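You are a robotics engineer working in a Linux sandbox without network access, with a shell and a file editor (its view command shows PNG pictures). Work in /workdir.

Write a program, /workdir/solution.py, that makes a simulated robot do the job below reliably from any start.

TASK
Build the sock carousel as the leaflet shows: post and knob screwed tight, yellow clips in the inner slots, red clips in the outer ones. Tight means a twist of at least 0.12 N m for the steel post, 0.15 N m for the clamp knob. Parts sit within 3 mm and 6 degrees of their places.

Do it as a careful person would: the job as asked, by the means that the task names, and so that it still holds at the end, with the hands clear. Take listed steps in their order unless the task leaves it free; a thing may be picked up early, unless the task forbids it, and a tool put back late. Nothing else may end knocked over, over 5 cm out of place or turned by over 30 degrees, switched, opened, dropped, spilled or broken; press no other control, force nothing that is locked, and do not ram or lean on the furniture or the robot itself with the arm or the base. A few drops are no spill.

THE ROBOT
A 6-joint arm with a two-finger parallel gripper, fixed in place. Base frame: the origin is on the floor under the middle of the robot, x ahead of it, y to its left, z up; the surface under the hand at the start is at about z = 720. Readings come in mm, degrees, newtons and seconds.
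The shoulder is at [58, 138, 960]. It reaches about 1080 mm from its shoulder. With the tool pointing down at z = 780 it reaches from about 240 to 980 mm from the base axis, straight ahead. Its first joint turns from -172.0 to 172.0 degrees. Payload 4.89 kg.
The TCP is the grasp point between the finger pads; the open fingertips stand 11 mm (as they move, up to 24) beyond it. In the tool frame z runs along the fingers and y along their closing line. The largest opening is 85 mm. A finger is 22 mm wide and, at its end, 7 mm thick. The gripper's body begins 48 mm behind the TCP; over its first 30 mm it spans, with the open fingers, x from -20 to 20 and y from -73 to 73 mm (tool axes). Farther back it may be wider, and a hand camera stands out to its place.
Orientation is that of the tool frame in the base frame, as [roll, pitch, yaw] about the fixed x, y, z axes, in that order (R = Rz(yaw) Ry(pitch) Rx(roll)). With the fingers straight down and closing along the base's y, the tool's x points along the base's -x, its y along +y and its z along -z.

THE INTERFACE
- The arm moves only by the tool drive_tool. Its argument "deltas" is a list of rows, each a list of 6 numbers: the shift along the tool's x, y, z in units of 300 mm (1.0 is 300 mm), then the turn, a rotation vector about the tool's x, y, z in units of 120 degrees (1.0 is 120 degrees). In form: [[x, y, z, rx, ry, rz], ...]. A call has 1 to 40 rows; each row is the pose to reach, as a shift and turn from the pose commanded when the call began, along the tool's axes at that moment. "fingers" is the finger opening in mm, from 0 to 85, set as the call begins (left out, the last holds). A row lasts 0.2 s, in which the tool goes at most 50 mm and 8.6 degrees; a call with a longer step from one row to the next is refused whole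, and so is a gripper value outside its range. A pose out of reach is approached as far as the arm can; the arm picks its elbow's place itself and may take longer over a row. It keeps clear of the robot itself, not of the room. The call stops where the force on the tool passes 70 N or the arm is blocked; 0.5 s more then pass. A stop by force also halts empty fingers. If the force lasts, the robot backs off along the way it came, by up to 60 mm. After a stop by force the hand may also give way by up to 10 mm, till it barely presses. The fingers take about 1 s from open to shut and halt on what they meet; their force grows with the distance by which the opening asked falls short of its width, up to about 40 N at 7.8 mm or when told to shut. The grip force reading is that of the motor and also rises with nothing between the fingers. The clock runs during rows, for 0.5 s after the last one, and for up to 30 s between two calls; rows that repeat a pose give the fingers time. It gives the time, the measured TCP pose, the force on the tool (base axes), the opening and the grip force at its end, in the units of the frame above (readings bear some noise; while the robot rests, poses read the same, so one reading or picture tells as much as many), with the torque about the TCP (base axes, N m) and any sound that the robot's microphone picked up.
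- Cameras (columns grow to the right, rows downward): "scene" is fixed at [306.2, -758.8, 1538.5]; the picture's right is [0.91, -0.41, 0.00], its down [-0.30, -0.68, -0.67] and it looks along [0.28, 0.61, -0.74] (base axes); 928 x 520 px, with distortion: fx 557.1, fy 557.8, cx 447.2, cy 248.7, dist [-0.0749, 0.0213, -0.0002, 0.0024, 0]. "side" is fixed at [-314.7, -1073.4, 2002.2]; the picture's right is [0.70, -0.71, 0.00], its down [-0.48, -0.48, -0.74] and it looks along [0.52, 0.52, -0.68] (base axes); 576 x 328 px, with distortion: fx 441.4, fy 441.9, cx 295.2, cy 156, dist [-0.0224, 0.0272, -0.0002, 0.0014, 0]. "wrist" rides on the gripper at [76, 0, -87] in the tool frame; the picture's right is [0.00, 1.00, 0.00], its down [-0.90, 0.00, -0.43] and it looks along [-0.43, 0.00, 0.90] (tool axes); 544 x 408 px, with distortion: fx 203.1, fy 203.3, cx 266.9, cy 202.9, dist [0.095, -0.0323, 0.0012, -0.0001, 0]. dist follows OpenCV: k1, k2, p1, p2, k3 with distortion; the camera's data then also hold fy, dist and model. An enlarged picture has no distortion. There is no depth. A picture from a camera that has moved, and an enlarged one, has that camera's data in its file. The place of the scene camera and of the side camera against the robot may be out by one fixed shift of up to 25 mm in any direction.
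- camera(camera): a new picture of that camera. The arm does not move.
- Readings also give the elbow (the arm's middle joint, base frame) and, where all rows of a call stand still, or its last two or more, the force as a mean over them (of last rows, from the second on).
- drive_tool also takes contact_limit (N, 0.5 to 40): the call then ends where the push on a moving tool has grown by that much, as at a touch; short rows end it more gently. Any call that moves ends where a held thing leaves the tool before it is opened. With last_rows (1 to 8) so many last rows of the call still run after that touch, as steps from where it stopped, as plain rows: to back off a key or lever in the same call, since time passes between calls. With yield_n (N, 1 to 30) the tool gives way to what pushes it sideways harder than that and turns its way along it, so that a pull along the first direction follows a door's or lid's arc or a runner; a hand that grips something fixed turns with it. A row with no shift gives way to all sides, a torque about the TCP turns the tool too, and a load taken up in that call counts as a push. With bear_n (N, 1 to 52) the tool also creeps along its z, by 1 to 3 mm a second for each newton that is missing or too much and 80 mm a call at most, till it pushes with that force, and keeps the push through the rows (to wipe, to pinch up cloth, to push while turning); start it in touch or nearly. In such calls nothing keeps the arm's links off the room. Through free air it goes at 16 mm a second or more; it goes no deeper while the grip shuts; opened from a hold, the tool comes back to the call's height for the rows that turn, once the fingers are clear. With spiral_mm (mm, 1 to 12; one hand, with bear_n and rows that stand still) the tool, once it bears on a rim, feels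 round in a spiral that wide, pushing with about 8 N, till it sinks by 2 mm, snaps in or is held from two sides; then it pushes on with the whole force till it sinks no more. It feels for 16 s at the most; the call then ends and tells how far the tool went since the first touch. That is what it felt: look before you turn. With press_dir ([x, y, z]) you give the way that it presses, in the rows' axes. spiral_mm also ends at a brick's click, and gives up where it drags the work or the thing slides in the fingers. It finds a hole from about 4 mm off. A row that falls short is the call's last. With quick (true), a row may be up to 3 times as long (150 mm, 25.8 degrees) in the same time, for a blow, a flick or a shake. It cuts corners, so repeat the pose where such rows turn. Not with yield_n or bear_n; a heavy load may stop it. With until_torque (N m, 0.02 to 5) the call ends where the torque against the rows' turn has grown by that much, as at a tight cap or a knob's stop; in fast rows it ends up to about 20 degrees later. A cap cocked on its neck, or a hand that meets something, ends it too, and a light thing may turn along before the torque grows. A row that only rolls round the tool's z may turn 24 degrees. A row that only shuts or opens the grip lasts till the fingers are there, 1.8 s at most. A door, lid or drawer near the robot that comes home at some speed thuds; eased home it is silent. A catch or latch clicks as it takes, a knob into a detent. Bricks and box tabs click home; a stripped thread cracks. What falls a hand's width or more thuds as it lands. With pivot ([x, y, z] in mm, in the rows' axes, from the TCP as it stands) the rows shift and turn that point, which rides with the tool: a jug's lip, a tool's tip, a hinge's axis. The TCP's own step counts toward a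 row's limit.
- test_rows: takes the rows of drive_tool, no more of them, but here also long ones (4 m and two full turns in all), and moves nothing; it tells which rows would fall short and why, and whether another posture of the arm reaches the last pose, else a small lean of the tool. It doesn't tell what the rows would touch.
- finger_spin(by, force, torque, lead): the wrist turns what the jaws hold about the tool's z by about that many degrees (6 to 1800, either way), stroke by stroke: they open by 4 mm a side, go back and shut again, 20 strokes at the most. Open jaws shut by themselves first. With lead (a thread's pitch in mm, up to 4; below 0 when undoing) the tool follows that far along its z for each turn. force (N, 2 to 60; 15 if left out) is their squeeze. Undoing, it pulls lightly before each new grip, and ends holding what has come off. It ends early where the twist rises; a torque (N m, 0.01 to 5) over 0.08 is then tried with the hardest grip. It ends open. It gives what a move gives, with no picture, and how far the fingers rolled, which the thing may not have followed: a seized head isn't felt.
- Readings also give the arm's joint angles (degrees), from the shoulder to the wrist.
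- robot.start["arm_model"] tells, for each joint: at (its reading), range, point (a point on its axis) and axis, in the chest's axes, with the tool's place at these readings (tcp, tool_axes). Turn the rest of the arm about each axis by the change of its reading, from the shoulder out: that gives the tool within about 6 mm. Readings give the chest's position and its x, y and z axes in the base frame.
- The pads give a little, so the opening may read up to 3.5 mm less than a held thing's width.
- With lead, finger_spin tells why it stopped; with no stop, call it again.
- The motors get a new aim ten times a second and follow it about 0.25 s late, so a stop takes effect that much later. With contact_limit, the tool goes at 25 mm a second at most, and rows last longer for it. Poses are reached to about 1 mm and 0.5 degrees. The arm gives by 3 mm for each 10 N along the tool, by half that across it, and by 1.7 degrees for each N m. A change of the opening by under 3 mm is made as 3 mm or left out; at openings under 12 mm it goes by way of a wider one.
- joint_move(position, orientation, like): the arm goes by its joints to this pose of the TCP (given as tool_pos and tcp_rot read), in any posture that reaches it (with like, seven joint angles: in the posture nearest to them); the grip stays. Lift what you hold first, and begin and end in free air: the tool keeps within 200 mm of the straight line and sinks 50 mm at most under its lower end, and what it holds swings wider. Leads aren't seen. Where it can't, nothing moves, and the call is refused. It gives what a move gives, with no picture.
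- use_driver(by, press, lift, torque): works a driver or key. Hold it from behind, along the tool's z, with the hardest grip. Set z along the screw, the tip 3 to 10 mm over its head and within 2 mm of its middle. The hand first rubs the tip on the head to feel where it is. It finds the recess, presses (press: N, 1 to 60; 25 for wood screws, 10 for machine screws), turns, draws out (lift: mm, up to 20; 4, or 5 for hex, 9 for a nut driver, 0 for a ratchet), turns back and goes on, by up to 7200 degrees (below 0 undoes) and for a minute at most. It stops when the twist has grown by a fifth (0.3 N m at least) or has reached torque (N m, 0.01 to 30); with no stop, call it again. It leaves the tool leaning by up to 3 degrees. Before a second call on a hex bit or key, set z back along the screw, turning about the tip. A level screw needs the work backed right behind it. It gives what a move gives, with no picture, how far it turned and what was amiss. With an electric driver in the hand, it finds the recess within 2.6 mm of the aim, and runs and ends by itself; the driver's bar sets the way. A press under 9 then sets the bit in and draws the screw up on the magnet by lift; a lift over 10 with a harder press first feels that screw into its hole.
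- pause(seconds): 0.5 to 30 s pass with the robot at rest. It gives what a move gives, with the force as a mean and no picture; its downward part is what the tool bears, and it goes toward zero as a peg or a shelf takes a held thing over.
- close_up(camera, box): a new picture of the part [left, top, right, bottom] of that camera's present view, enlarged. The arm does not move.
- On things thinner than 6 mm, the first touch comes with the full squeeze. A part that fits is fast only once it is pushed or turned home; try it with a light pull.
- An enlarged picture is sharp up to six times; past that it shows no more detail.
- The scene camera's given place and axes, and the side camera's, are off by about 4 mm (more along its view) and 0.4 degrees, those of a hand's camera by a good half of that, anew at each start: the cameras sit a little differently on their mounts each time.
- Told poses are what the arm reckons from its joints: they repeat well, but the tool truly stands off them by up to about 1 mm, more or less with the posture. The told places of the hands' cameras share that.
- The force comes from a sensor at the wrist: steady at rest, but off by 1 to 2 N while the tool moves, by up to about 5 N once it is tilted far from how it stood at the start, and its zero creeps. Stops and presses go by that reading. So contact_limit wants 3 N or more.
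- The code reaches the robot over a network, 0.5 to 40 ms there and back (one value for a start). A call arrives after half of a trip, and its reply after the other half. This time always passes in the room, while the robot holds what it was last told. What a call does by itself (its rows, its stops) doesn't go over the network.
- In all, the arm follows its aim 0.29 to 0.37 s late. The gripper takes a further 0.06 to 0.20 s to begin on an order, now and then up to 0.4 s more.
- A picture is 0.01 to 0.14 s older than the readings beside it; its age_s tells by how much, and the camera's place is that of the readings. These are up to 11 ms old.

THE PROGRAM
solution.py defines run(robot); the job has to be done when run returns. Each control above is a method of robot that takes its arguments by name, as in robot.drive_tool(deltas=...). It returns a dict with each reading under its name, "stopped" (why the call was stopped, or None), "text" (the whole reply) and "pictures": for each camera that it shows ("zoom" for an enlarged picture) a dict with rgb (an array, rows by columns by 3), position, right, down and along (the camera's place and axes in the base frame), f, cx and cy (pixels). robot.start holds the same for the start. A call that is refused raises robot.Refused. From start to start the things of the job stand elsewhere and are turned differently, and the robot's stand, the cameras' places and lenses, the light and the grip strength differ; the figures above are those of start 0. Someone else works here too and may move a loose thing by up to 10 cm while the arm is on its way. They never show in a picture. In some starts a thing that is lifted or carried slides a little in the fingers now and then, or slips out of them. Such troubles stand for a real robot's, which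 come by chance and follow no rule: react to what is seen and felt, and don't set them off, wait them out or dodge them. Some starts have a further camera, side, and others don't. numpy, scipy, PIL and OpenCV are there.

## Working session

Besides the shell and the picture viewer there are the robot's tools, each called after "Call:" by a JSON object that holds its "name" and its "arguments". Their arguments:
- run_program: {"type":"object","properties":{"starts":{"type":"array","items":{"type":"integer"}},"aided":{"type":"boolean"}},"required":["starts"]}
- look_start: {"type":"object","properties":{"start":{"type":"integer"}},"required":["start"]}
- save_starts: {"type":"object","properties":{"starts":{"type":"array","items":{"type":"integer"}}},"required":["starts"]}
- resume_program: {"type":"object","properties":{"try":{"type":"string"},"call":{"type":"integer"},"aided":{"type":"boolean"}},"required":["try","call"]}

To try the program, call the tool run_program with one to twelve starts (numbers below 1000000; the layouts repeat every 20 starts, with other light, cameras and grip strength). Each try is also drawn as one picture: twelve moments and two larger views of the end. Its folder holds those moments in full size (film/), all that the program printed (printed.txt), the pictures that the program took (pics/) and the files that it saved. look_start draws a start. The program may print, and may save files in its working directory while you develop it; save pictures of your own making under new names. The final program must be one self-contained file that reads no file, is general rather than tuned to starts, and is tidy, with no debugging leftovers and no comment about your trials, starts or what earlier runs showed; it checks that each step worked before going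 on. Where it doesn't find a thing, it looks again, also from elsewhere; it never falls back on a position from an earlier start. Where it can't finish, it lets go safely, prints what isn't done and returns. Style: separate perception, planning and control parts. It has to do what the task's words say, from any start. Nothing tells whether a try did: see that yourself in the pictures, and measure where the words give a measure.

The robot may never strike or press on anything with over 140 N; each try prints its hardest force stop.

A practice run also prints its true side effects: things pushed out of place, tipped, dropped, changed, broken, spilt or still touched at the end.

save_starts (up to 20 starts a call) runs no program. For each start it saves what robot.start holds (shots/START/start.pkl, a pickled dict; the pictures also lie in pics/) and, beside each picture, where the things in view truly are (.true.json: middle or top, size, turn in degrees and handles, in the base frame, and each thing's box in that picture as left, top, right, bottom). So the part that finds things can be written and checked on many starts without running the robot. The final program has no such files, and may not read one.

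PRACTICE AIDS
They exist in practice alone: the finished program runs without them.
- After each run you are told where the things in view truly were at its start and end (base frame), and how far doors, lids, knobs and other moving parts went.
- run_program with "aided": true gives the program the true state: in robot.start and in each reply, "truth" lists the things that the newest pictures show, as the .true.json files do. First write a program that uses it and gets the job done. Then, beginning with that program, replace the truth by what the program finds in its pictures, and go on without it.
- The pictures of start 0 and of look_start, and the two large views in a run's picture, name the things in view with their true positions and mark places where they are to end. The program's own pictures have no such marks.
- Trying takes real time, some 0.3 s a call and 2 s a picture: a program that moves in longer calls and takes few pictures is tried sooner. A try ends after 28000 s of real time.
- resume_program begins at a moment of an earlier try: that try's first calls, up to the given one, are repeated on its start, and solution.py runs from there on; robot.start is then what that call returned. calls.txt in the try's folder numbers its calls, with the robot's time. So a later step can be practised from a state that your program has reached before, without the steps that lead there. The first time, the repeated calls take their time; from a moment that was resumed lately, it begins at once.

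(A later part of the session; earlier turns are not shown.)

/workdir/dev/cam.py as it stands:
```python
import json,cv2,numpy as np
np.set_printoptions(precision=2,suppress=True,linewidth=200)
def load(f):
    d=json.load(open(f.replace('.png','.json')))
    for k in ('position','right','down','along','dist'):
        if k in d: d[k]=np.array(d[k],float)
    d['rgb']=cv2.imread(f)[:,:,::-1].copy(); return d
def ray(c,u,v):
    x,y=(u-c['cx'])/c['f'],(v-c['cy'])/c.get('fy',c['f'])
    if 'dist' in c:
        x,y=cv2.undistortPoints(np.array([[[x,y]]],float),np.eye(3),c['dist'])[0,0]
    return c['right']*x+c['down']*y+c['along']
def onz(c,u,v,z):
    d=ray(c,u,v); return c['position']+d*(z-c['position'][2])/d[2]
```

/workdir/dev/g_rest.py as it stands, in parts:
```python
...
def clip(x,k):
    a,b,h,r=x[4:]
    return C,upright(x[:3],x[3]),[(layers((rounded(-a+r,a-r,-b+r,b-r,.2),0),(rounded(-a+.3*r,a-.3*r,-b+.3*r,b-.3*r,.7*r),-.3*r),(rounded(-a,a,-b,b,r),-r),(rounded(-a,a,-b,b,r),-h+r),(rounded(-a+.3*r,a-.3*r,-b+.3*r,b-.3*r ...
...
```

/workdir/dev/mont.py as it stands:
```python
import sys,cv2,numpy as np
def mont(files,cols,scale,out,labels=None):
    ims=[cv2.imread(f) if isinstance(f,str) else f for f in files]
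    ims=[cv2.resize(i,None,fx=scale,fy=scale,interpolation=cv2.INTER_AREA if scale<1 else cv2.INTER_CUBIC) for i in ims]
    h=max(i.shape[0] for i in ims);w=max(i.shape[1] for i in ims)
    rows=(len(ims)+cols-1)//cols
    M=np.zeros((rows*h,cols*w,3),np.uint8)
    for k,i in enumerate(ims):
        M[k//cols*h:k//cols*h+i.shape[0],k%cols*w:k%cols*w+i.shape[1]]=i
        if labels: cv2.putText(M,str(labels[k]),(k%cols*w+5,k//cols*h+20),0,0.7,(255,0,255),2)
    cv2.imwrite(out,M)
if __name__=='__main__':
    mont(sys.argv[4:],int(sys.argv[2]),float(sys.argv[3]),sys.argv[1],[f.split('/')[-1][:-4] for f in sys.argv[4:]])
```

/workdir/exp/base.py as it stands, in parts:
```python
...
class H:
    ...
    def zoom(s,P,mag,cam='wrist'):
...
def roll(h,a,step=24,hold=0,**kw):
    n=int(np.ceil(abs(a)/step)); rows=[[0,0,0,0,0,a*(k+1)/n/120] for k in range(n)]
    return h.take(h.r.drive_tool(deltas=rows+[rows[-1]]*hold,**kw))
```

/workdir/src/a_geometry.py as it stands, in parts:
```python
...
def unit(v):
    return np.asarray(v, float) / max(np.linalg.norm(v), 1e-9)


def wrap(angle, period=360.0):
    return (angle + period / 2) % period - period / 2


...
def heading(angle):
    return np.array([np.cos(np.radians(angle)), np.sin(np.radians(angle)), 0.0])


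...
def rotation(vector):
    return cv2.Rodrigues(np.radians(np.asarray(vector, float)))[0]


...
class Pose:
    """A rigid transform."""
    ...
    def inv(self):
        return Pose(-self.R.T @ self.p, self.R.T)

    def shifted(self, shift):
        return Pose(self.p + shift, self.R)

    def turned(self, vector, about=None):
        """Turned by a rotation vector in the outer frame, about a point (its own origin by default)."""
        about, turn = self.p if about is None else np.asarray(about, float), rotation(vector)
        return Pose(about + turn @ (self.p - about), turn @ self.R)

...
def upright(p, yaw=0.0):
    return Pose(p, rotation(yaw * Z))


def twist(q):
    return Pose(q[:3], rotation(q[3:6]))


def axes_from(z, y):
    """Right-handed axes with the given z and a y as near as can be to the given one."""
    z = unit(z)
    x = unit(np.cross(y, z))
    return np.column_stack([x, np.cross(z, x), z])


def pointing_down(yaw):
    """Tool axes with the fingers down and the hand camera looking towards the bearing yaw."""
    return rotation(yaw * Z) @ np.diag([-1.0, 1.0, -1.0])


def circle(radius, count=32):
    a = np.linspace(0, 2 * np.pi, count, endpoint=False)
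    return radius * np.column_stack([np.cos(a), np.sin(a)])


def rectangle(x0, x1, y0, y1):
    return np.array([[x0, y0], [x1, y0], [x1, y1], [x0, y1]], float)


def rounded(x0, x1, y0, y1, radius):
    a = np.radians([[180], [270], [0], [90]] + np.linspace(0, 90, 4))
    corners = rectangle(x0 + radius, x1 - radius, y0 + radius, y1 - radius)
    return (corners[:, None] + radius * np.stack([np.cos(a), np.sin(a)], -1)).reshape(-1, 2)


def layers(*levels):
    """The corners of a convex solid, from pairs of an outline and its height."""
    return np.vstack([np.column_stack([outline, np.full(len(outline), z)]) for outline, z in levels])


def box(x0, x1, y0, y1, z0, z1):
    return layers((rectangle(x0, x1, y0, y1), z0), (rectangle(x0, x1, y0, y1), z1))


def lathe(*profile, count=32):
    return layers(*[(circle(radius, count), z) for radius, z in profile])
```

View /tmp/v/a.png

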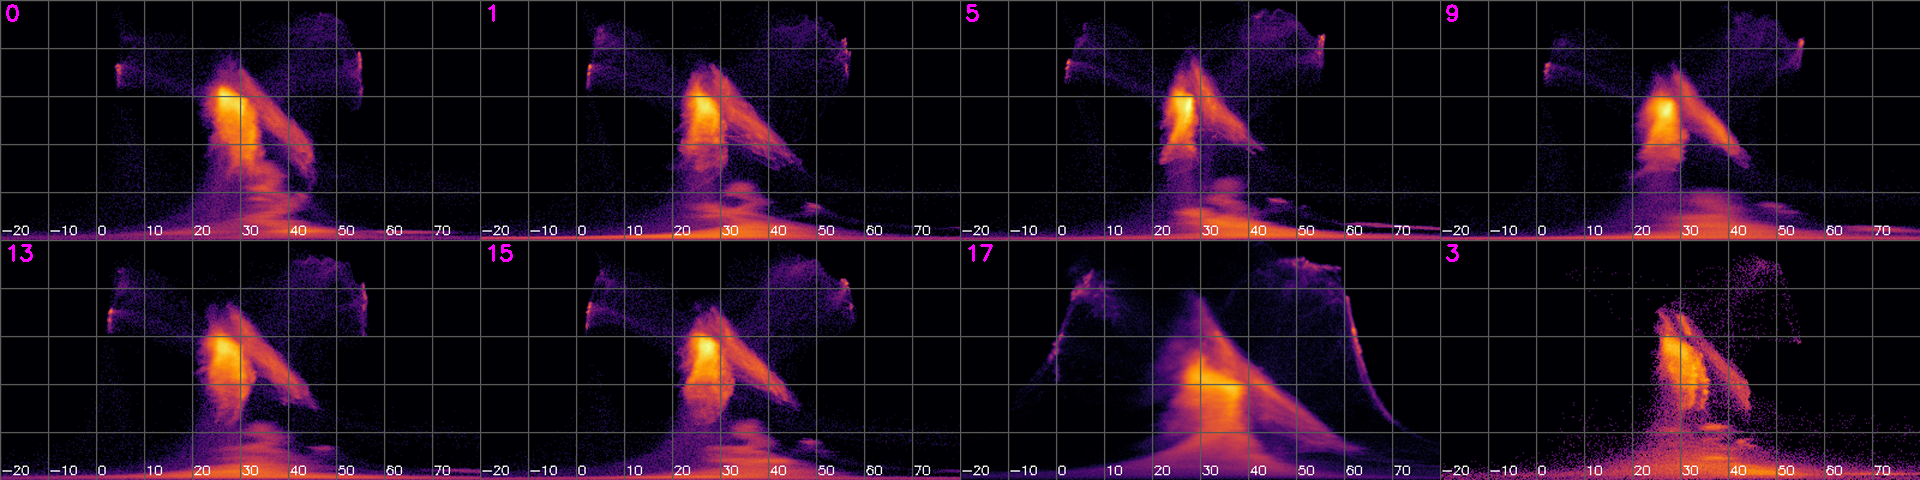

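```bash
cd /workdir; cat >> src/a_geometry.py <<'E'


def ramp(values, low, high):
    """0 at low, 1 at high, linear between."""
    return np.clip((values - low) / (high - low), 0, 1)


def surface(solid, spacing):
    """Points spread over the faces of a convex solid."""
    points = [solid]
    for a, b, c in solid[ConvexHull(solid).simplices]:
        steps = int(2 * max(np.linalg.norm([b - a, c - a, c - b], axis=1)) / spacing) + 1
        u, v = np.mgrid[:steps + 1, :steps + 1].reshape(2, -1) / steps
        points.append((a + np.outer(u, b - a) + np.outer(v, c - a))[u + v < 1.0001])
    points = np.vstack(points)
    return points[np.unique(np.round(points / spacing), axis=0, return_index=True)[1]]


def box_distance(points, boxes):
    """The least distance from any of the points to any box (rows of low and high corners); below 0 inside."""
    if not len(points):
        return np.inf
    beyond = np.maximum(boxes[:, None, 0] - points, points - boxes[:, None, 1])
    return float((np.linalg.norm(np.maximum(beyond, 0), axis=2) + np.minimum(beyond.max(2), 0)).min())


def segment_distance(points, a, b):
    share = np.clip((points - a) @ (b - a) / ((b - a) @ (b - a)), 0, 1)
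    return np.linalg.norm(points - a - np.outer(share, b - a), axis=1)
E
cat > src/b_parts.py <<'E'


# ======================================================================================
# Models of the parts, the things around them, and the hand
# ======================================================================================
TABLE_HEIGHT = 720.0
THREAD_LEAD = 1.25
POST_SEAT, HUB_SEAT, COVER_SEAT, KNOB_SEAT = 24.0, 144.0, 186.0, 196.0     # above the foot's underside
SHAFT_LENGTH, POST_LENGTH = 120.0, 184.0
POST_IN_STAND, CLIP_IN_RACK = 5.0, 70.0
INNER_SLOT, OUTER_SLOT = 67.0, 122.0                                        # along an arm, from its peg
POCKETS = [upright(18 * heading(72 * k) + 42 * Z, 72 * k) for k in range(5)]   # the arms' poses on the hub
CAROUSEL_RADIUS = 165.0
PALM = -47.0
HAND_CAMERA = Pose((76, 0, -87), axes_from((-0.4315, 0, 0.9021), (-0.9021, 0, -0.4315)))


def finger_tip(gap):
    """How far the fingertips stand beyond the TCP at this opening."""
    return np.sqrt(57.5 ** 2 - (gap / 2 - 5.7) ** 2) - 33


def finger_boxes(gap):
    half, tip = gap / 2, finger_tip(gap)
    right = np.array([[(-11, half, tip - 8), (11, half + 7.5, tip)],
                      [(-11, half, tip - 40), (11, half + 13.5, tip - 7)],
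                      [(-14, half + 2, tip - 58), (14, half + 24, tip - 38)],
                      [(-19, half + 12, tip - 70), (19, half + 33, tip - 44)]])
    left = right.copy()
    left[:, :, 1] = -right[:, ::-1, 1]
    return np.vstack([right, left])


BODY_BOXES = np.array([[(-20, -66, -95), (20, 66, PALM - 1)],
                       [(-40, -40, -150), (40, 40, -72)],
                       [(-57, -20, -128), (-38, 20, -84)],
                       [(30, -20, -128), (104, 20, -76)]], float)


class Shape:
    """A kind of thing: its colour, convex solids, the rims of its blind holes, and how it can rest.

    period is the turn about its own z that leaves it the same (0 for a round thing);
    rests are rotation vectors from upright, the usual one first.
    """

    def __init__(self, name, colour, solids, rims=(), period=360, rests=((0, 0, 0),), spacing=4.0):
        self.name, self.colour, self.solids, self.rims, self.period = name, colour, solids, rims, period
        self.corners = np.vstack(solids)
        self.centre = (self.corners.min(0) + self.corners.max(0)) / 2
        self.radius = np.linalg.norm(self.corners - self.centre, axis=1).max()
        self.cloud = np.vstack([surface(solid, spacing) for solid in solids])
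        self.rests = [self.resting(rotation(vector)) for vector in rests]

    def resting(self, R):
        """Its pose with these axes when it lies on z = 0 with its middle over the origin."""
        middle = R @ self.centre
        return Pose((-middle[0], -middle[1], -(self.corners @ R[2]).min()), R)

    def turns(self, step):
        """The turns about its own z that leave it the same."""
        return np.arange(0, 360, self.period or step)


def slab(outline, z0, z1, edge):
    """A convex outline drawn out from z0 to z1, with chamfers of the given size."""
    low, high = outline.min(0), outline.max(0)
    inner = (low + high) / 2 + (outline - (low + high) / 2) * (1 - 2 * edge / (high - low))
    return layers((inner, z0), (outline, z0 + edge), (outline, z1 - edge), (inner, z1))


def arm_solids():
    def piece(*outline):
        return slab(np.array(outline, float), -10, 0, 0.4)

    end = rounded(130.65, 146, -12, 12, 5)[4:12]
    bar = np.array([(22, 5.65), (141, 5.65), (141, 12), (22, 12)])
    return [piece((-5, -6), (12, -6), (12, 6), (-5, 6)),
            piece((10, -6), (22, -12), (58.35, -12), (58.35, 12), (22, 12), (10, 6)),
            piece(*rectangle(75.65, 113.35, -12, 12)), piece((130.65, -12), *end, (130.65, 12)),
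            piece(*bar), piece(*bar * (1, -1)),
            layers((rectangle(-5, 5, -5, 5), -9), (rectangle(-5, 5, -5, 5), -35), (rectangle(-4, 4, -4, 4), -36))]


def clip_shape(colour):
    head = slab(rounded(-13, 13, -9, 9, 2), 0, 12, 1.1)
    body = layers((rectangle(-8, 8, -5, 5), 1), (rectangle(-8, 8, -5, 5), -54), (rectangle(-4, 4, -5, 5), -64))
    return Shape(colour + " clip", colour, [head, body], period=180, rests=[(0, 0, 0), (94, 0, 0), (0, 96, 0)])


ON_SIDE, OVER = (90, 0, 0), (180, 0, 0)
FOOT = Shape("foot", "teal", [lathe((72, 0), (72, 11), (70, 13), count=64), lathe((15, 12), (14, 24))], period=0)
POST = Shape("post", "steel", [lathe((11, 0), (11, SHAFT_LENGTH), count=24),
                               lathe((4, SHAFT_LENGTH), (4, POST_LENGTH - 1), (3, POST_LENGTH), count=16)],
             period=0, rests=[(0, 0, 0), ON_SIDE])
POST_TOP = Shape("post's top", "white", [lathe((11, SHAFT_LENGTH - 0.5), (11, SHAFT_LENGTH), count=24),
                                         POST.solids[1]], period=0)
HUB = Shape("hub", "teal", [slab(circle(29, 48), 0, 32, 1)],
            [pocket(layers((rectangle(-5.35, 5.35, -5.35, 5.35), -10))) for pocket in POCKETS]
            + [layers((circle(4.55, 12), 32))], period=72, rests=[(0, 0, 0), OVER, ON_SIDE])
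ARM = Shape("arm", "white", arm_solids(), rests=[(0, 10.4, 0), OVER, ON_SIDE, (-90, 0, 0)])
COVER = Shape("cover", "white", [slab(circle(28, 48), 0, 10, 1)], [layers((circle(4.55, 12), 10))], period=0)
KNOB = Shape("knob", "teal", [lathe((16.2, 4), (16.2, 17.5), (11, 20.5), (4, 22)), lathe((10, 0), (10, 4))],
             period=0, rests=[(0, 0, 0), OVER, ON_SIDE])
YELLOW_CLIP, RED_CLIP = clip_shape("yellow"), clip_shape("red")
TRAY = Shape("tray", "wood", [box(-140, 140, -57, 57, 0, 4), box(-140, 140, 53.5, 61.5, 0, 30),
                              box(-140, 140, -61.5, -53.5, 0, 30)], period=180)
RACK = Shape("rack", "wood", [box(-127, 127, -22, 22, 0, 32)], period=180, spacing=6)
STAND = Shape("stand", "wood", [box(-35, 35, -35, 35, 0, 30)], period=90, spacing=6)
LEAFLET = Shape("leaflet", "white", [layers((rectangle(0, 195, -215, 215), 0), (rectangle(144, 150, -215, 215), 272))],
                spacing=10)


class Thing:
    """One thing in the room, where it is believed to be."""

    def __init__(self, shape, pose):
        self.shape, self.pose, self.fitted = shape, pose, False

    @property
    def middle(self):
        return self.pose(self.shape.centre)

    @property
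    def cloud(self):
        return self.pose(self.shape.cloud)
E
cat > src/c_perception.py <<'E'


# ======================================================================================
# Perception
# ======================================================================================
class Lens:
    """What is learnt about the hand camera: its colour cast and how it truly sits on its mount."""

    def __init__(self):
        self.correction, self.gain, self.table_tone = Pose(), np.ones(3, np.float32), 38.0

    def balance(self, views):
        pixels = np.vstack([view.smooth[::3, ::3].reshape(-1, 3) for view in views])
        pale = pixels[(pixels.min(1) > 0.72 * pixels.max(1)) & (abs(pixels.max(1) - 195) < 52)]
        if len(pale) > 200:
            self.gain = 1 / np.median(pale / pale.mean(1, keepdims=True), axis=0)
        hue, strength, value = cv2.cvtColor(pixels[None] * self.gain, cv2.COLOR_RGB2HSV)[0].T
        brown = (abs(hue - 30) < 15) & (strength > 0.35) & (value > 60)
        if brown.any():
            self.table_tone = float(np.median((hue + 20 * strength)[brown]))
        for view in views:
            view.shares.clear()

    def share(self, rgb, colour):
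        """How well each pixel goes with a colour, from 0 to 1."""
        hue, strength, value = cv2.split(cv2.cvtColor(rgb * self.gain, cv2.COLOR_RGB2HSV))
        hue, tone = np.where(hue > 300, hue - 360, hue), hue + 20 * strength - self.table_tone
        teal = ramp(abs(hue - 172), 55, 35) * ramp(strength, 0.15, 0.28) * ramp(value, 15, 30)
        brown = ramp(abs(hue - 32), 24, 18) * ramp(strength, 0.15, 0.25) * ramp(value, 20, 40)
        yellow = ramp(hue + 30 * strength, 62, 67) * ramp(hue, 36, 42) * ramp(hue, 85, 72) * ramp(value, 35, 55)
        return {"teal": lambda: teal,
                "white": lambda: ramp(strength, 0.36, 0.2) * ramp(value, 60, 100),
                "steel": lambda: (1 - teal) * ramp(value, 40, 60),
                "yellow": lambda: yellow * ramp(strength, 0.3, 0.4),
                "red": lambda: ramp(abs(hue - 1), 18, 12) * ramp(strength, 0.32, 0.45) * ramp(value, 35, 55),
                "wood": lambda: brown * ramp(tone, 3.5, 6.5) * ramp(strength, 0.28, 0.36) * (1 - yellow),
                "table": lambda: brown * (1 - yellow)}[colour]()


class View:
    """One enlarged picture of the hand camera, with the hand as it stood."""

    def __init__(self, picture, lens, tool, gap):
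        u, _, v = np.linalg.svd(np.column_stack([picture["right"], picture["down"], picture["along"]]))
        self.told, self.lens, self.tool, self.gap = Pose(picture["position"], u @ v), lens, tool, gap
        self.focus, self.centre = picture["f"], np.array([picture["cx"], picture["cy"]])
        self.smooth = cv2.GaussianBlur(np.asarray(picture["rgb"], np.float32), (0, 0), 0.8)
        self.size = np.array(self.smooth.shape[1::-1])
        self.shares, self.screen = {}, None

    @property
    def camera(self):
        return self.told @ self.lens.correction

    def share(self, colour):
        if colour not in self.shares:
            self.shares[colour] = self.lens.share(self.smooth, colour).astype(np.float32)
        return self.shares[colour]

    def project(self, points, camera=None):
        seen = (camera or self.camera).inv()(points)
        return seen[..., :2] / np.maximum(seen[..., 2:], 5.0) * self.focus + self.centre

    def shows(self, points, camera=None, border=4):
        """Which points lie in the picture and not behind the fingers or what they hold."""
        pixels = self.project(points, camera)
        shown = ((pixels > border) & (pixels < self.size - border - 1)).all(1)
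        if self.screen is not None:
            column, row = np.clip(np.round(pixels), 0, self.size - 1).astype(int).T
            shown &= self.screen[row, column] == 0
        eye = self.tool.inv()(self.camera.p)
        rays = self.tool.inv()(points) - eye + 1e-6
        boxes = np.vstack([finger_boxes(self.gap), BODY_BOXES[:1]]) + [[-1.0], [1.0]]
        crossings = (boxes[:, :, None] - eye) / rays
        enter, leave = crossings.min(1).max(2), crossings.max(1).min(2)
        return shown & ~((enter < leave) & (enter < 1) & (leave > 0)).any(0)

    def outlines(self, shape, pose, camera=None):
        """The mask of a thing in this picture, and the corners that bound each of its solids."""
        mask, loops = np.zeros(self.size[::-1], np.uint8), []
        for solid in shape.solids:
            points = pose(solid)
            pixels = np.clip(self.project(points, camera), -5000, 5000)
            order = cv2.convexHull(pixels.astype(np.float32), returnPoints=False)[:, 0]
            cv2.fillConvexPoly(mask, np.round(pixels[order] * 16).astype(np.int32), 1, shift=4)
            loops.append(points[order])
        return mask, loops

    def screen_off(self, shape, pose):
        """Leaves out the pixels that a nearer thing covers."""
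        self.screen = cv2.dilate(self.outlines(shape, pose)[0], np.ones((7, 7), np.uint8))

    def sample(self, image, pixels):
        pixels = pixels.astype(np.float32)
        return cv2.remap(image, pixels[..., 0], pixels[..., 1], cv2.INTER_LINEAR, borderMode=cv2.BORDER_REPLICATE)


class Edges:
    """Points on a thing's outline and rims in one view, and how far off the picture's edges lie from them."""

    def __init__(self, view, camera, shape, pose, reach):
        self.camera = camera
        mask, loops = view.outlines(shape, pose, camera)
        facing = unit(camera.p - pose(shape.centre)) @ pose.R[:, 2] > 0.3
        rims = [pose(rim) for rim in shape.rims] if facing else []
        spots = [self.spread(view, loop, number >= len(loops)) for number, loop in enumerate(loops + rims)]
        points, normals, on_rim = (np.concatenate(column) for column in zip(*spots))
        pixels = view.project(points, camera)
        column, row = np.clip(np.round(pixels + 2.2 * normals), 0, view.size - 1).astype(int).T
        keep = (on_rim | (mask[row, column] == 0)) & view.shows(points, camera)
        self.points, self.pixels, self.normals, self.on_rim = points[keep], pixels[keep], normals[keep], on_rim[keep]
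        self.offset = self.weight = self.inside = self.blended = np.zeros(0)
        if keep.any():
            self.search(view, shape.colour, reach)
        seen = camera.inv()(self.points)
        across = np.column_stack([self.normals, -(self.normals * seen[:, :2]).sum(1) / seen[:, 2]])
        self.pull = (across * view.focus / seen[:, 2:]) @ camera.R.T

    def spread(self, view, loop, is_rim):
        """Evenly spaced points round a loop, with normals that point away from the material."""
        pixels = np.clip(view.project(loop, self.camera), -5000, 5000)
        sides = np.roll(pixels, -1, 0) - pixels
        lengths = np.linalg.norm(sides, axis=1) + 1e-9
        marks = np.arange(1.0, lengths.sum(), max(4.0, lengths.sum() / 200))
        side = np.searchsorted(np.cumsum(lengths), marks)
        share = 1 - (np.cumsum(lengths)[side] - marks) / lengths[side]
        normals = (sides[:, ::-1] * (1, -1) / lengths[:, None])[side]
        normals *= np.sign((normals * (pixels[side] - pixels.mean(0))).sum(1, keepdims=True)) * (-1 if is_rim else 1)
        return loop[side] + share[:, None] * (np.roll(loop, -1, 0) - loop)[side], normals, np.full(len(side), is_rim)

    def search(self, view, colour, reach):
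        step = 0.5 if reach < 8 else 1.0
        one, count = int(1 / step), int((reach + 2.5) / step)
        along = np.arange(-count, count + 1) * step
        line = self.pixels[:, None] + along[:, None] * self.normals[:, None]
        rgb, share = view.sample(view.smooth, line), view.sample(view.share(colour), line)
        drop = np.roll(rgb, one, 1) - np.roll(rgb, -one, 1)
        slope = np.where(self.on_rim[:, None], np.maximum(drop.sum(2), 0) / 1.7, np.linalg.norm(drop, axis=2))
        inside, outside = np.roll(share, 2 * one, 1), np.roll(share, -2 * one, 1) * ~self.on_rim[:, None]
        before, after = np.roll(slope, 1, 1), np.roll(slope, -1, 1)
        score = ramp(slope, 3, 22) * inside * (1 - 0.75 * outside) * (slope >= before) * (slope >= after)
        best = np.argmax(score * np.exp(-0.5 * (along / reach) ** 2) * (abs(along) <= reach), axis=1)
        at = np.arange(len(best)), best
        bend = np.minimum(before[at] - 2 * slope[at] + after[at], -1e-6)
        self.offset = along[best] + step * np.clip(0.5 * (before[at] - after[at]) / bend, -1, 1)
        self.weight = score[at] * (abs(along[best]) <= reach)
        self.inside, self.blended = inside[:, count], (inside * outside)[:, count]

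    def motion(self, frame):
        """How the points move along their normals, per mm and degree of a shift and turn in a frame."""
        lever = np.radians(np.cross(self.points - frame.p, self.pull))
        return np.hstack([self.pull @ frame.R, lever @ frame.R])

    @property
    def matched(self):
        return (self.weight > 0.15) & (abs(self.offset) < 1.5)


class Fit:
    """The pose that best lays a shape's edges onto those of some views.

    slack says how far the guess may be off (three shifts, three turns) in the anchor's frame, reach how far
    edges are looked for. support is the share of the outline that was found, seen the length of it in view.
    """
    MOUNT_SLACK = np.array([2.0, 2.0, 2.5, 0.25, 0.25, 0.25])
    ARM_SLACK = 0.3

    def __init__(self, shape, guess, views, slack, anchor=None, reach=6.0, calibrate=False):
        self.shape, self.pose, self.views = shape, guess, views
        self.anchor = anchor or level_frame(shape, guess)
        self.mount, self.cameras = Pose(), [view.camera for view in views]
        loose = np.repeat([self.ARM_SLACK] * (len(views) - 1) + [self.ARM_SLACK if calibrate else 0.0], 3)
        self.slack = np.maximum(np.concatenate([slack, self.MOUNT_SLACK * calibrate, loose]), 1e-3)
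        self.moved = np.zeros(len(self.slack))
        for span in np.geomspace(max(reach, 1.0), 0.5, 5 + int(reach > 4) + int(reach > 10)):
            self.improve(self.edges(span))
        self.found = self.edges(0.5)
        self.seen = sum(len(edges.offset) for edges in self.found)
        matched = sum(edges.matched.sum() for edges in self.found)
        unclear = sum((edges.blended * ~edges.matched).sum() for edges in self.found)
        self.support = matched / (self.seen - 0.6 * unclear + 3)

    def edges(self, span):
        middle = self.pose(self.shape.centre)
        return [Edges(view, camera, self.shape, self.pose,
                      np.clip(span * view.focus / np.linalg.norm(middle - camera.p), 2.5, 50))
                for view, camera in zip(self.views, self.cameras)]

    def improve(self, found):
        rows = []
        for number, edges in enumerate(found):
            block = np.zeros((len(edges.offset), len(self.slack)))
            block[:, :6], block[:, 6:12] = edges.motion(self.anchor), -edges.motion(edges.camera)
            block[:, 12 + 3 * number:15 + 3 * number] = block[:, 6:9]
            rows.append(block)
        rows = np.vstack(rows)
        offset, trust = (np.concatenate([getattr(edges, key) for edges in found]) for key in ("offset", "weight"))
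        if trust.sum() < 2:
            return
        step, widest = np.zeros(len(self.slack)), max(np.percentile(abs(offset[trust > 0]), 80), 1.0)
        for scale in np.geomspace(1.5 * widest, max(widest / 3, 0.9), 4):
            weight = trust / (1 + ((offset - rows @ step) / scale) ** 2) ** 2 / (1 + 0.5 * scale) ** 2
            step = np.linalg.solve(rows.T @ (rows * weight[:, None]) + np.diag(self.slack ** -2),
                                   rows.T @ (weight * offset) - self.moved / self.slack ** 2)
        self.moved += step
        self.pose = self.anchor @ twist(step) @ self.anchor.inv() @ self.pose
        self.anchor = self.anchor.shifted(self.anchor.R @ step[:3])
        self.mount = self.mount @ twist(step[6:12])
        self.cameras = [camera @ twist(step[6:12]) @ Pose(shift)
                        for camera, shift in zip(self.cameras, step[12:].reshape(-1, 3))]


def best_fit(fits):
    return max(fits, key=lambda fit: fit.support, default=None)


def level_frame(shape, pose):
    """A level frame in the middle of a thing, with x under the thing's own x."""
    return upright(pose(shape.centre), pose.yaw)


class Plan:
    """The views of a survey, laid onto level planes and seen from straight above."""
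    CELL = 2.5

    def __init__(self, views, level, middle, radius):
        self.views, self.level, self.maps = views, level, {}
        steps = np.arange(-radius, radius, self.CELL)
        self.grid = np.stack(np.meshgrid(middle[0] + steps, middle[1] + steps), -1)

    def map(self, colour, height):
        """The colour's share on a plane, from the view that looks most steeply; NaN where none shows it."""
        height = 10 * round(height / 10)
        if (colour, height) not in self.maps:
            points = np.dstack([self.grid, np.full(self.grid.shape[:2], self.level + height)])
            result, steepest = np.full(points.shape[:2], np.nan, np.float32), np.zeros(points.shape[:2])
            for view in self.views:
                pixels, rays = view.project(points), view.camera.p - points
                steep = rays[..., 2] / np.linalg.norm(rays, axis=2)
                better = ((pixels > 1) & (pixels < view.size - 2)).all(2) & (steep > steepest)
                better[better] = view.shows(points[better], border=1)
                result[better], steepest[better] = view.sample(view.share(colour), pixels)[better], steep[better]
            self.maps[colour, height] = result
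        return self.maps[colour, height]

    def stencil(self, shape, pose):
        """A filter that answers 1 to the shape's plan on an empty ground."""
        half = int(shape.radius / self.CELL) + 7
        inner = np.zeros((2 * half + 1, 2 * half + 1), np.uint8)
        for solid in shape.solids:
            hull = cv2.convexHull((pose(solid)[:, :2] / self.CELL + half).astype(np.float32))
            cv2.fillConvexPoly(inner, np.round(hull * 16).astype(np.int32), 1, shift=4)
        away = ndimage.distance_transform_edt(~ndimage.binary_fill_holes(inner)) * self.CELL
        ring = (away > 5) & (away < 15)
        return (inner / inner.sum() - ring / ring.sum()).astype(np.float32)

    def spots(self, shape, rest, allowed, count, least=0.35):
        """The likeliest poses of a shape that rests in a given way."""
        heights = rest(shape.corners)[:, 2]
        shares = np.nan_to_num(self.map(shape.colour, 0.85 * heights.max()))
        is_round = shape.period in (0, 72) and abs(rest.R[2, 2]) > 0.99
        yaws = [0] if is_round else np.arange(0, 180, np.clip(700 / shape.radius, 5, 20))
        scores = np.stack([cv2.filter2D(shares, -1, self.stencil(shape, upright((0, 0, 0), yaw) @ rest),
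                                        borderType=cv2.BORDER_CONSTANT) for yaw in yaws])
        score = scores.max(0) * allowed
        peaks = np.argwhere((score == ndimage.maximum_filter(score, 11)) & (score > least))
        peaks = sorted(map(tuple, peaks), key=lambda peak: -score[peak])[:count]
        return [upright((*self.grid[peak], self.level), yaws[scores[(slice(None), *peak)].argmax()]) for peak in peaks]

    def table(self):
        """The outline of the table top, as far as it is seen."""
        brown = ndimage.binary_opening(self.map("table", 0) > 0.5, iterations=3)
        labels, count = ndimage.label(brown)
        if not count:
            return None
        points = self.grid[labels == np.bincount(labels[brown]).argmax()]
        return cv2.convexHull(points.astype(np.float32))[:, 0]

    def within(self, outline, margin):
        mask = np.zeros(self.grid.shape[:2], np.uint8)
        cv2.fillConvexPoly(mask, np.round((outline - self.grid[0, 0]) / self.CELL).astype(np.int32), 1)
        return (ndimage.distance_transform_edt(mask) - ndimage.distance_transform_edt(1 - mask)) * self.CELL > -margin

    def leaflet(self, table):
        """The leaflet's pose, from the long straight edge on which it stands."""
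        brown = self.map("table", 0) > 0.5
        sheet = ndimage.binary_opening(ndimage.binary_closing(self.map("white", 0) > 0.5, iterations=2), iterations=8)
        edge = self.grid[sheet & ndimage.binary_dilation(brown, iterations=2) & self.within(table, -25)]
        best = None
        for yaw in np.arange(-50, 50, 0.5) if len(edge) else ():
            ahead, left = heading(yaw)[:2], heading(yaw + 90)[:2]
            depth = np.sort(edge @ ahead)
            counts = np.searchsorted(depth, depth + 7) - np.arange(len(depth))
            if best is None or counts.max() > best[0]:
                start = depth[counts.argmax()]
                ends = np.percentile((edge @ left)[abs(edge @ ahead - start - 3.5) < 4], [1, 99])
                best = counts.max(), upright((*(start * ahead + ends.mean() * left), self.level), yaw)
        return best[1] if best and best[0] > 80 else None


def views_of(views, shape, pose, count=2):
    """The views that show the most of a thing, the best one last."""
    def worth(view):
        ray = view.camera.p - pose(shape.centre)
        return view.shows(pose(shape.corners)).mean() ** 2 * unit(ray)[2] * view.focus / np.linalg.norm(ray)

    ranked = sorted(views, key=worth)[-count:]
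    return [view for view in ranked if worth(view) >= 0.25 * worth(ranked[-1])]


def fit_resting(shape, spot, rests, views, reach=10.0):
    """The best fit of a thing near a spot on the table, over the ways it may rest and be turned."""
    fits = []
    for rest in rests:
        standing = rest.R[2, 2] > 0.99
        turns = {0: [0], 72: [0, 18, 36, 54], 90: [0], 180: [0]}.get(shape.period, [0, 180]) if standing else [0, 180]
        slack = (15, 15, 15, 2, 12, 15) if shape is ARM else (15, 15, 1, 0.5, 0.5, 15 * bool(shape.period or not standing))
        for turn, lift in itertools.product(turns, (0, 18) if shape is ARM else (0,)):
            guess = spot @ upright(lift * Z, turn) @ rest
            fits.append(Fit(shape, guess, views_of(views, shape, guess), slack, reach=reach))
    return best_fit(fits)


def detect(plan, shape, rests, allowed, count, least=0.45):
    """Up to count fits of different things of one shape."""
    spots = []
    for rest in rests[:1] if shape is ARM else rests:
        spots += [(spot, rests if shape is ARM else [rest]) for spot in plan.spots(shape, rest, allowed, count + 2)]
    chosen = []
    for fit in sorted((fit_resting(shape, *spot, plan.views) for spot in spots), key=lambda fit: -fit.support):
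        if fit.support > least and not any(overlap(shape, fit.pose, shape, other.pose) for other in chosen):
            chosen.append(fit)
    return chosen[:count]


def overlap(shape, pose, other_shape, other_pose):
    """Whether two sightings claim the same room."""
    apart = cKDTree(other_pose(other_shape.cloud)[:, :2]).query(pose(shape.cloud)[::3, :2])[0]
    return (apart < 4).mean() > 0.4
E
cat > dev/lib.py <<'E'
import glob,sys,json,time,pickle
sys.path.insert(0,'/workdir/dev')
exec(''.join(open(f).read() for f in sorted(glob.glob('/workdir/src/*.py'))))
from cam import load
from mont import mont
np.set_printoptions(precision=2,suppress=True,linewidth=200)
def viewf(f,lens,gap=85):
    d=load(f); v=View(d,lens,Pose(),gap)
    # tool pose is not in the picture's data: put the hand far away unless known
    v.tool=Pose(v.told.p+[0,0,500],pointing_down(0)); return v
def draw(view,edges_list,scale=2,crop=True):
    im=cv2.resize(np.clip(view.smooth,0,255).astype(np.uint8)[:,:,::-1],None,fx=scale,fy=scale,interpolation=cv2.INTER_CUBIC)
    P=[]
    for e in edges_list:
        for p,m in zip(e.pixels,e.matched):
            cv2.circle(im,tuple(np.round(((p+.5)*scale-.5)*16).astype(int)),int(10*scale),(255,0,0) if m else (255,0,255),-1,shift=4)
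        P+=list(e.pixels)
    if crop and len(P):
        P=np.array(P);lo=np.maximum(P.min(0)*scale-25,0).astype(int);hi=(P.max(0)*scale+25).astype(int); im=im[lo[1]:hi[1],lo[0]:hi[0]]
    return im
E
cat > dev/t_survey.py <<'E'
exec(open('/workdir/dev/lib.py').read())
ims=[]
for k in map(int,sys.argv[1:]):
    t0=time.time()
    lens=Lens(); vs=[viewf(f,lens) for f in sorted(glob.glob(f'/workdir/runs/008_start{k}/pics/*zoom.png'))]
    lens.balance(vs); plan=Plan(vs,720,(780,-130),760); table=plan.table(); ok=plan.within(table,30)
    truth=json.load(open(f'/workdir/runs/008_start{k}/truth.json'))
    im=np.dstack([np.nan_to_num(plan.map(c,h)) for c,h in (('white',20),('wood',30),('teal',20))]); im=(im*160+np.nan_to_num(plan.map('table',0))[...,None]*50).astype(np.uint8)
    def px(P): return np.round((P[:,:2]-plan.grid[0,0])/plan.CELL).astype(np.int32)
    cv2.polylines(im,[px(table)],True,(255,255,255))
    lf=plan.leaflet(table)
    if lf is not None:
        cv2.polylines(im,[cv2.convexHull(px(lf(LEAFLET.corners)))],True,(0,255,255))
        ok&=~plan.within(cv2.convexHull(lf(box(0,600,-330,330,0,1))[:,:2].astype(np.float32))[:,0],0)
    print('start',k,'tone %.1f'%lens.table_tone,'%.1fs'%(time.time()-t0))
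    for sh,n in ((FOOT,1),(HUB,1),(KNOB,1),(COVER,1),(ARM,5),(YELLOW_CLIP,5),(RED_CLIP,5),(TRAY,1),(RACK,2),(STAND,1)):
        t0=time.time()
        rests=sh.rests if sh is ARM else [Pose(CLIP_IN_RACK*Z)] if 'clip' in sh.name else sh.rests[:1]
        fs=detect(plan,sh,rests,ok,n,0.2); s=''
        for f in fs:
            c=f.pose(sh.centre); t=min(truth,key=lambda t:np.linalg.norm(c-t['centre'])); d=np.linalg.norm(c-t['centre'])
            s+=' [%.2f'%f.support+(' d%.0f'%d if d<30 else '')+(' y%.0f t%.0f'%(wrap(f.pose.yaw-t['yaw']-18*(sh is HUB),sh.period),f.pose.tilt-t['tilt']) if d<30 and sh.period and sh.colour!='wood' else '')+']'
            for so in sh.solids: cv2.polylines(im,[cv2.convexHull(px(f.pose(so)))],True,(255,255,255))
        print('  ',sh.name,s,'%.1fs'%(time.time()-t0))
    ims.append(im[:,100:-60])
mont(ims,4,1,'/tmp/v/a.png',sys.argv[1:])
E
python3 dev/t_survey.py 0 1 2 5
```

```text
start 0 tone 39.8 2.3s
   foot  [0.85 d6] 0.0s
   hub  [0.96 d3 y-0 t0] 0.7s
   knob  [0.66] 0.1s
   cover  [0.76 d2] 0.4s
   arm  [0.99 d4 y1 t0] [0.98 d3 y0 t0] [0.97 d4 y1 t3] [0.97 d4 y-0 t1] [0.97 d7 y-1 t1] 2.6s
   yellow clip  [0.71 d5 y-1 t0] [0.67 d4 y1 t0] [0.63 d4 y-0 t0] [0.47 d9 y90 t0] [0.41 d8 y89 t0] 0.6s
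   red clip  [0.83] [0.82] [0.72 d4 y-1 t0] [0.71 d4 y3 t0] [0.38 d9 y88 t0] 0.5s
   tray  [0.69] 0.4s
   rack  [0.53 d28] [0.48 d28] 0.7s
   stand  [0.70] 0.2s
start 1 tone 37.9 2.1s
   foot  [0.97 d6] 0.0s
   hub  [0.97 d3 y0 t0] 0.6s
   knob  [0.70] 0.1s
   cover  [0.91 d4] 0.4s
   arm  [0.98 d7 y-0 t1] [0.98 d6 y0 t0] [0.97 d5 y-0 t0] [0.97 d4 y-1 t1] [0.97 d4 y-0 t0] 3.0s
   yellow clip  [0.72 d4 y1 t0] [0.68 d3 y2 t0] [0.66 d3 y2 t0] [0.66 d3 y4 t0] [0.64 d3 y-1 t0] 0.5s
   red clip  [0.74 d3 y-0 t0] [0.67 d3 y-1 t0] [0.66] [0.64 d2 y-0 t0] [0.35] 0.5s
   tray  [0.53] 0.5s
   rack  [0.52 d28] 0.7s
   stand  [0.60] 0.2s
start 2 tone 38.1 2.1s
   foot  [0.79 d9] 0.0s
   hub  [0.98 d6 y-0 t0] 0.6s
   knob  [0.77] 0.1s
   cover  [0.94 d4] 0.4s
   arm  [0.99 d7 y-0 t1] [0.98 d6 y-0 t0] [0.97 d6 y0 t1] [0.94 d9 y1 t-7] [0.94 d5 y-1 t11] 2.6s
   yellow clip  [0.71 d5 y2 t0] [0.62 d6 y-2 t0] [0.61 d5 y2 t0] [0.31 d5 y-65 t0] [0.28 d7 y77 t0] 0.6s
   red clip  [0.84 d5 y-2 t0] [0.71 d5 y-1 t0] [0.66] [0.43] [0.42 d5 y24 t0] 0.5s
   tray  [0.65] 0.4s
   rack  [0.71 d29] [0.62 d28] 0.7s
   stand  [0.69] 0.2s
start 5 tone 37.9 2.1s
   foot  [0.83 d6] 0.0s
   hub  [0.97 d3 y0 t0] 0.6s
   knob  [0.80] 0.1s
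   cover  [0.87 d3] 0.5s
   arm  [0.99 d2 y0 t1] [0.98 d5 y0 t1] [0.97 d2 y1 t-0] [0.97 d10 y-1 t2] [0.96 d8 y1 t-2] 3.0s
   yellow clip  [0.72 d3 y-1 t0] [0.70 d4 y-1 t0] [0.56 d4 y1 t0] [0.34 d5 y-35 t0] [0.28 d4 y-60 t0] 0.6s
   red clip  [0.75] [0.75 d3 y-1 t0] [0.72 d3 y-1 t0] [0.46 d6 y-89 t0] [0.44] 0.5s
   tray  [0.46] 0.4s
   rack  [0.57 d28] 0.7s
   stand  [0.77] 0.2s
```

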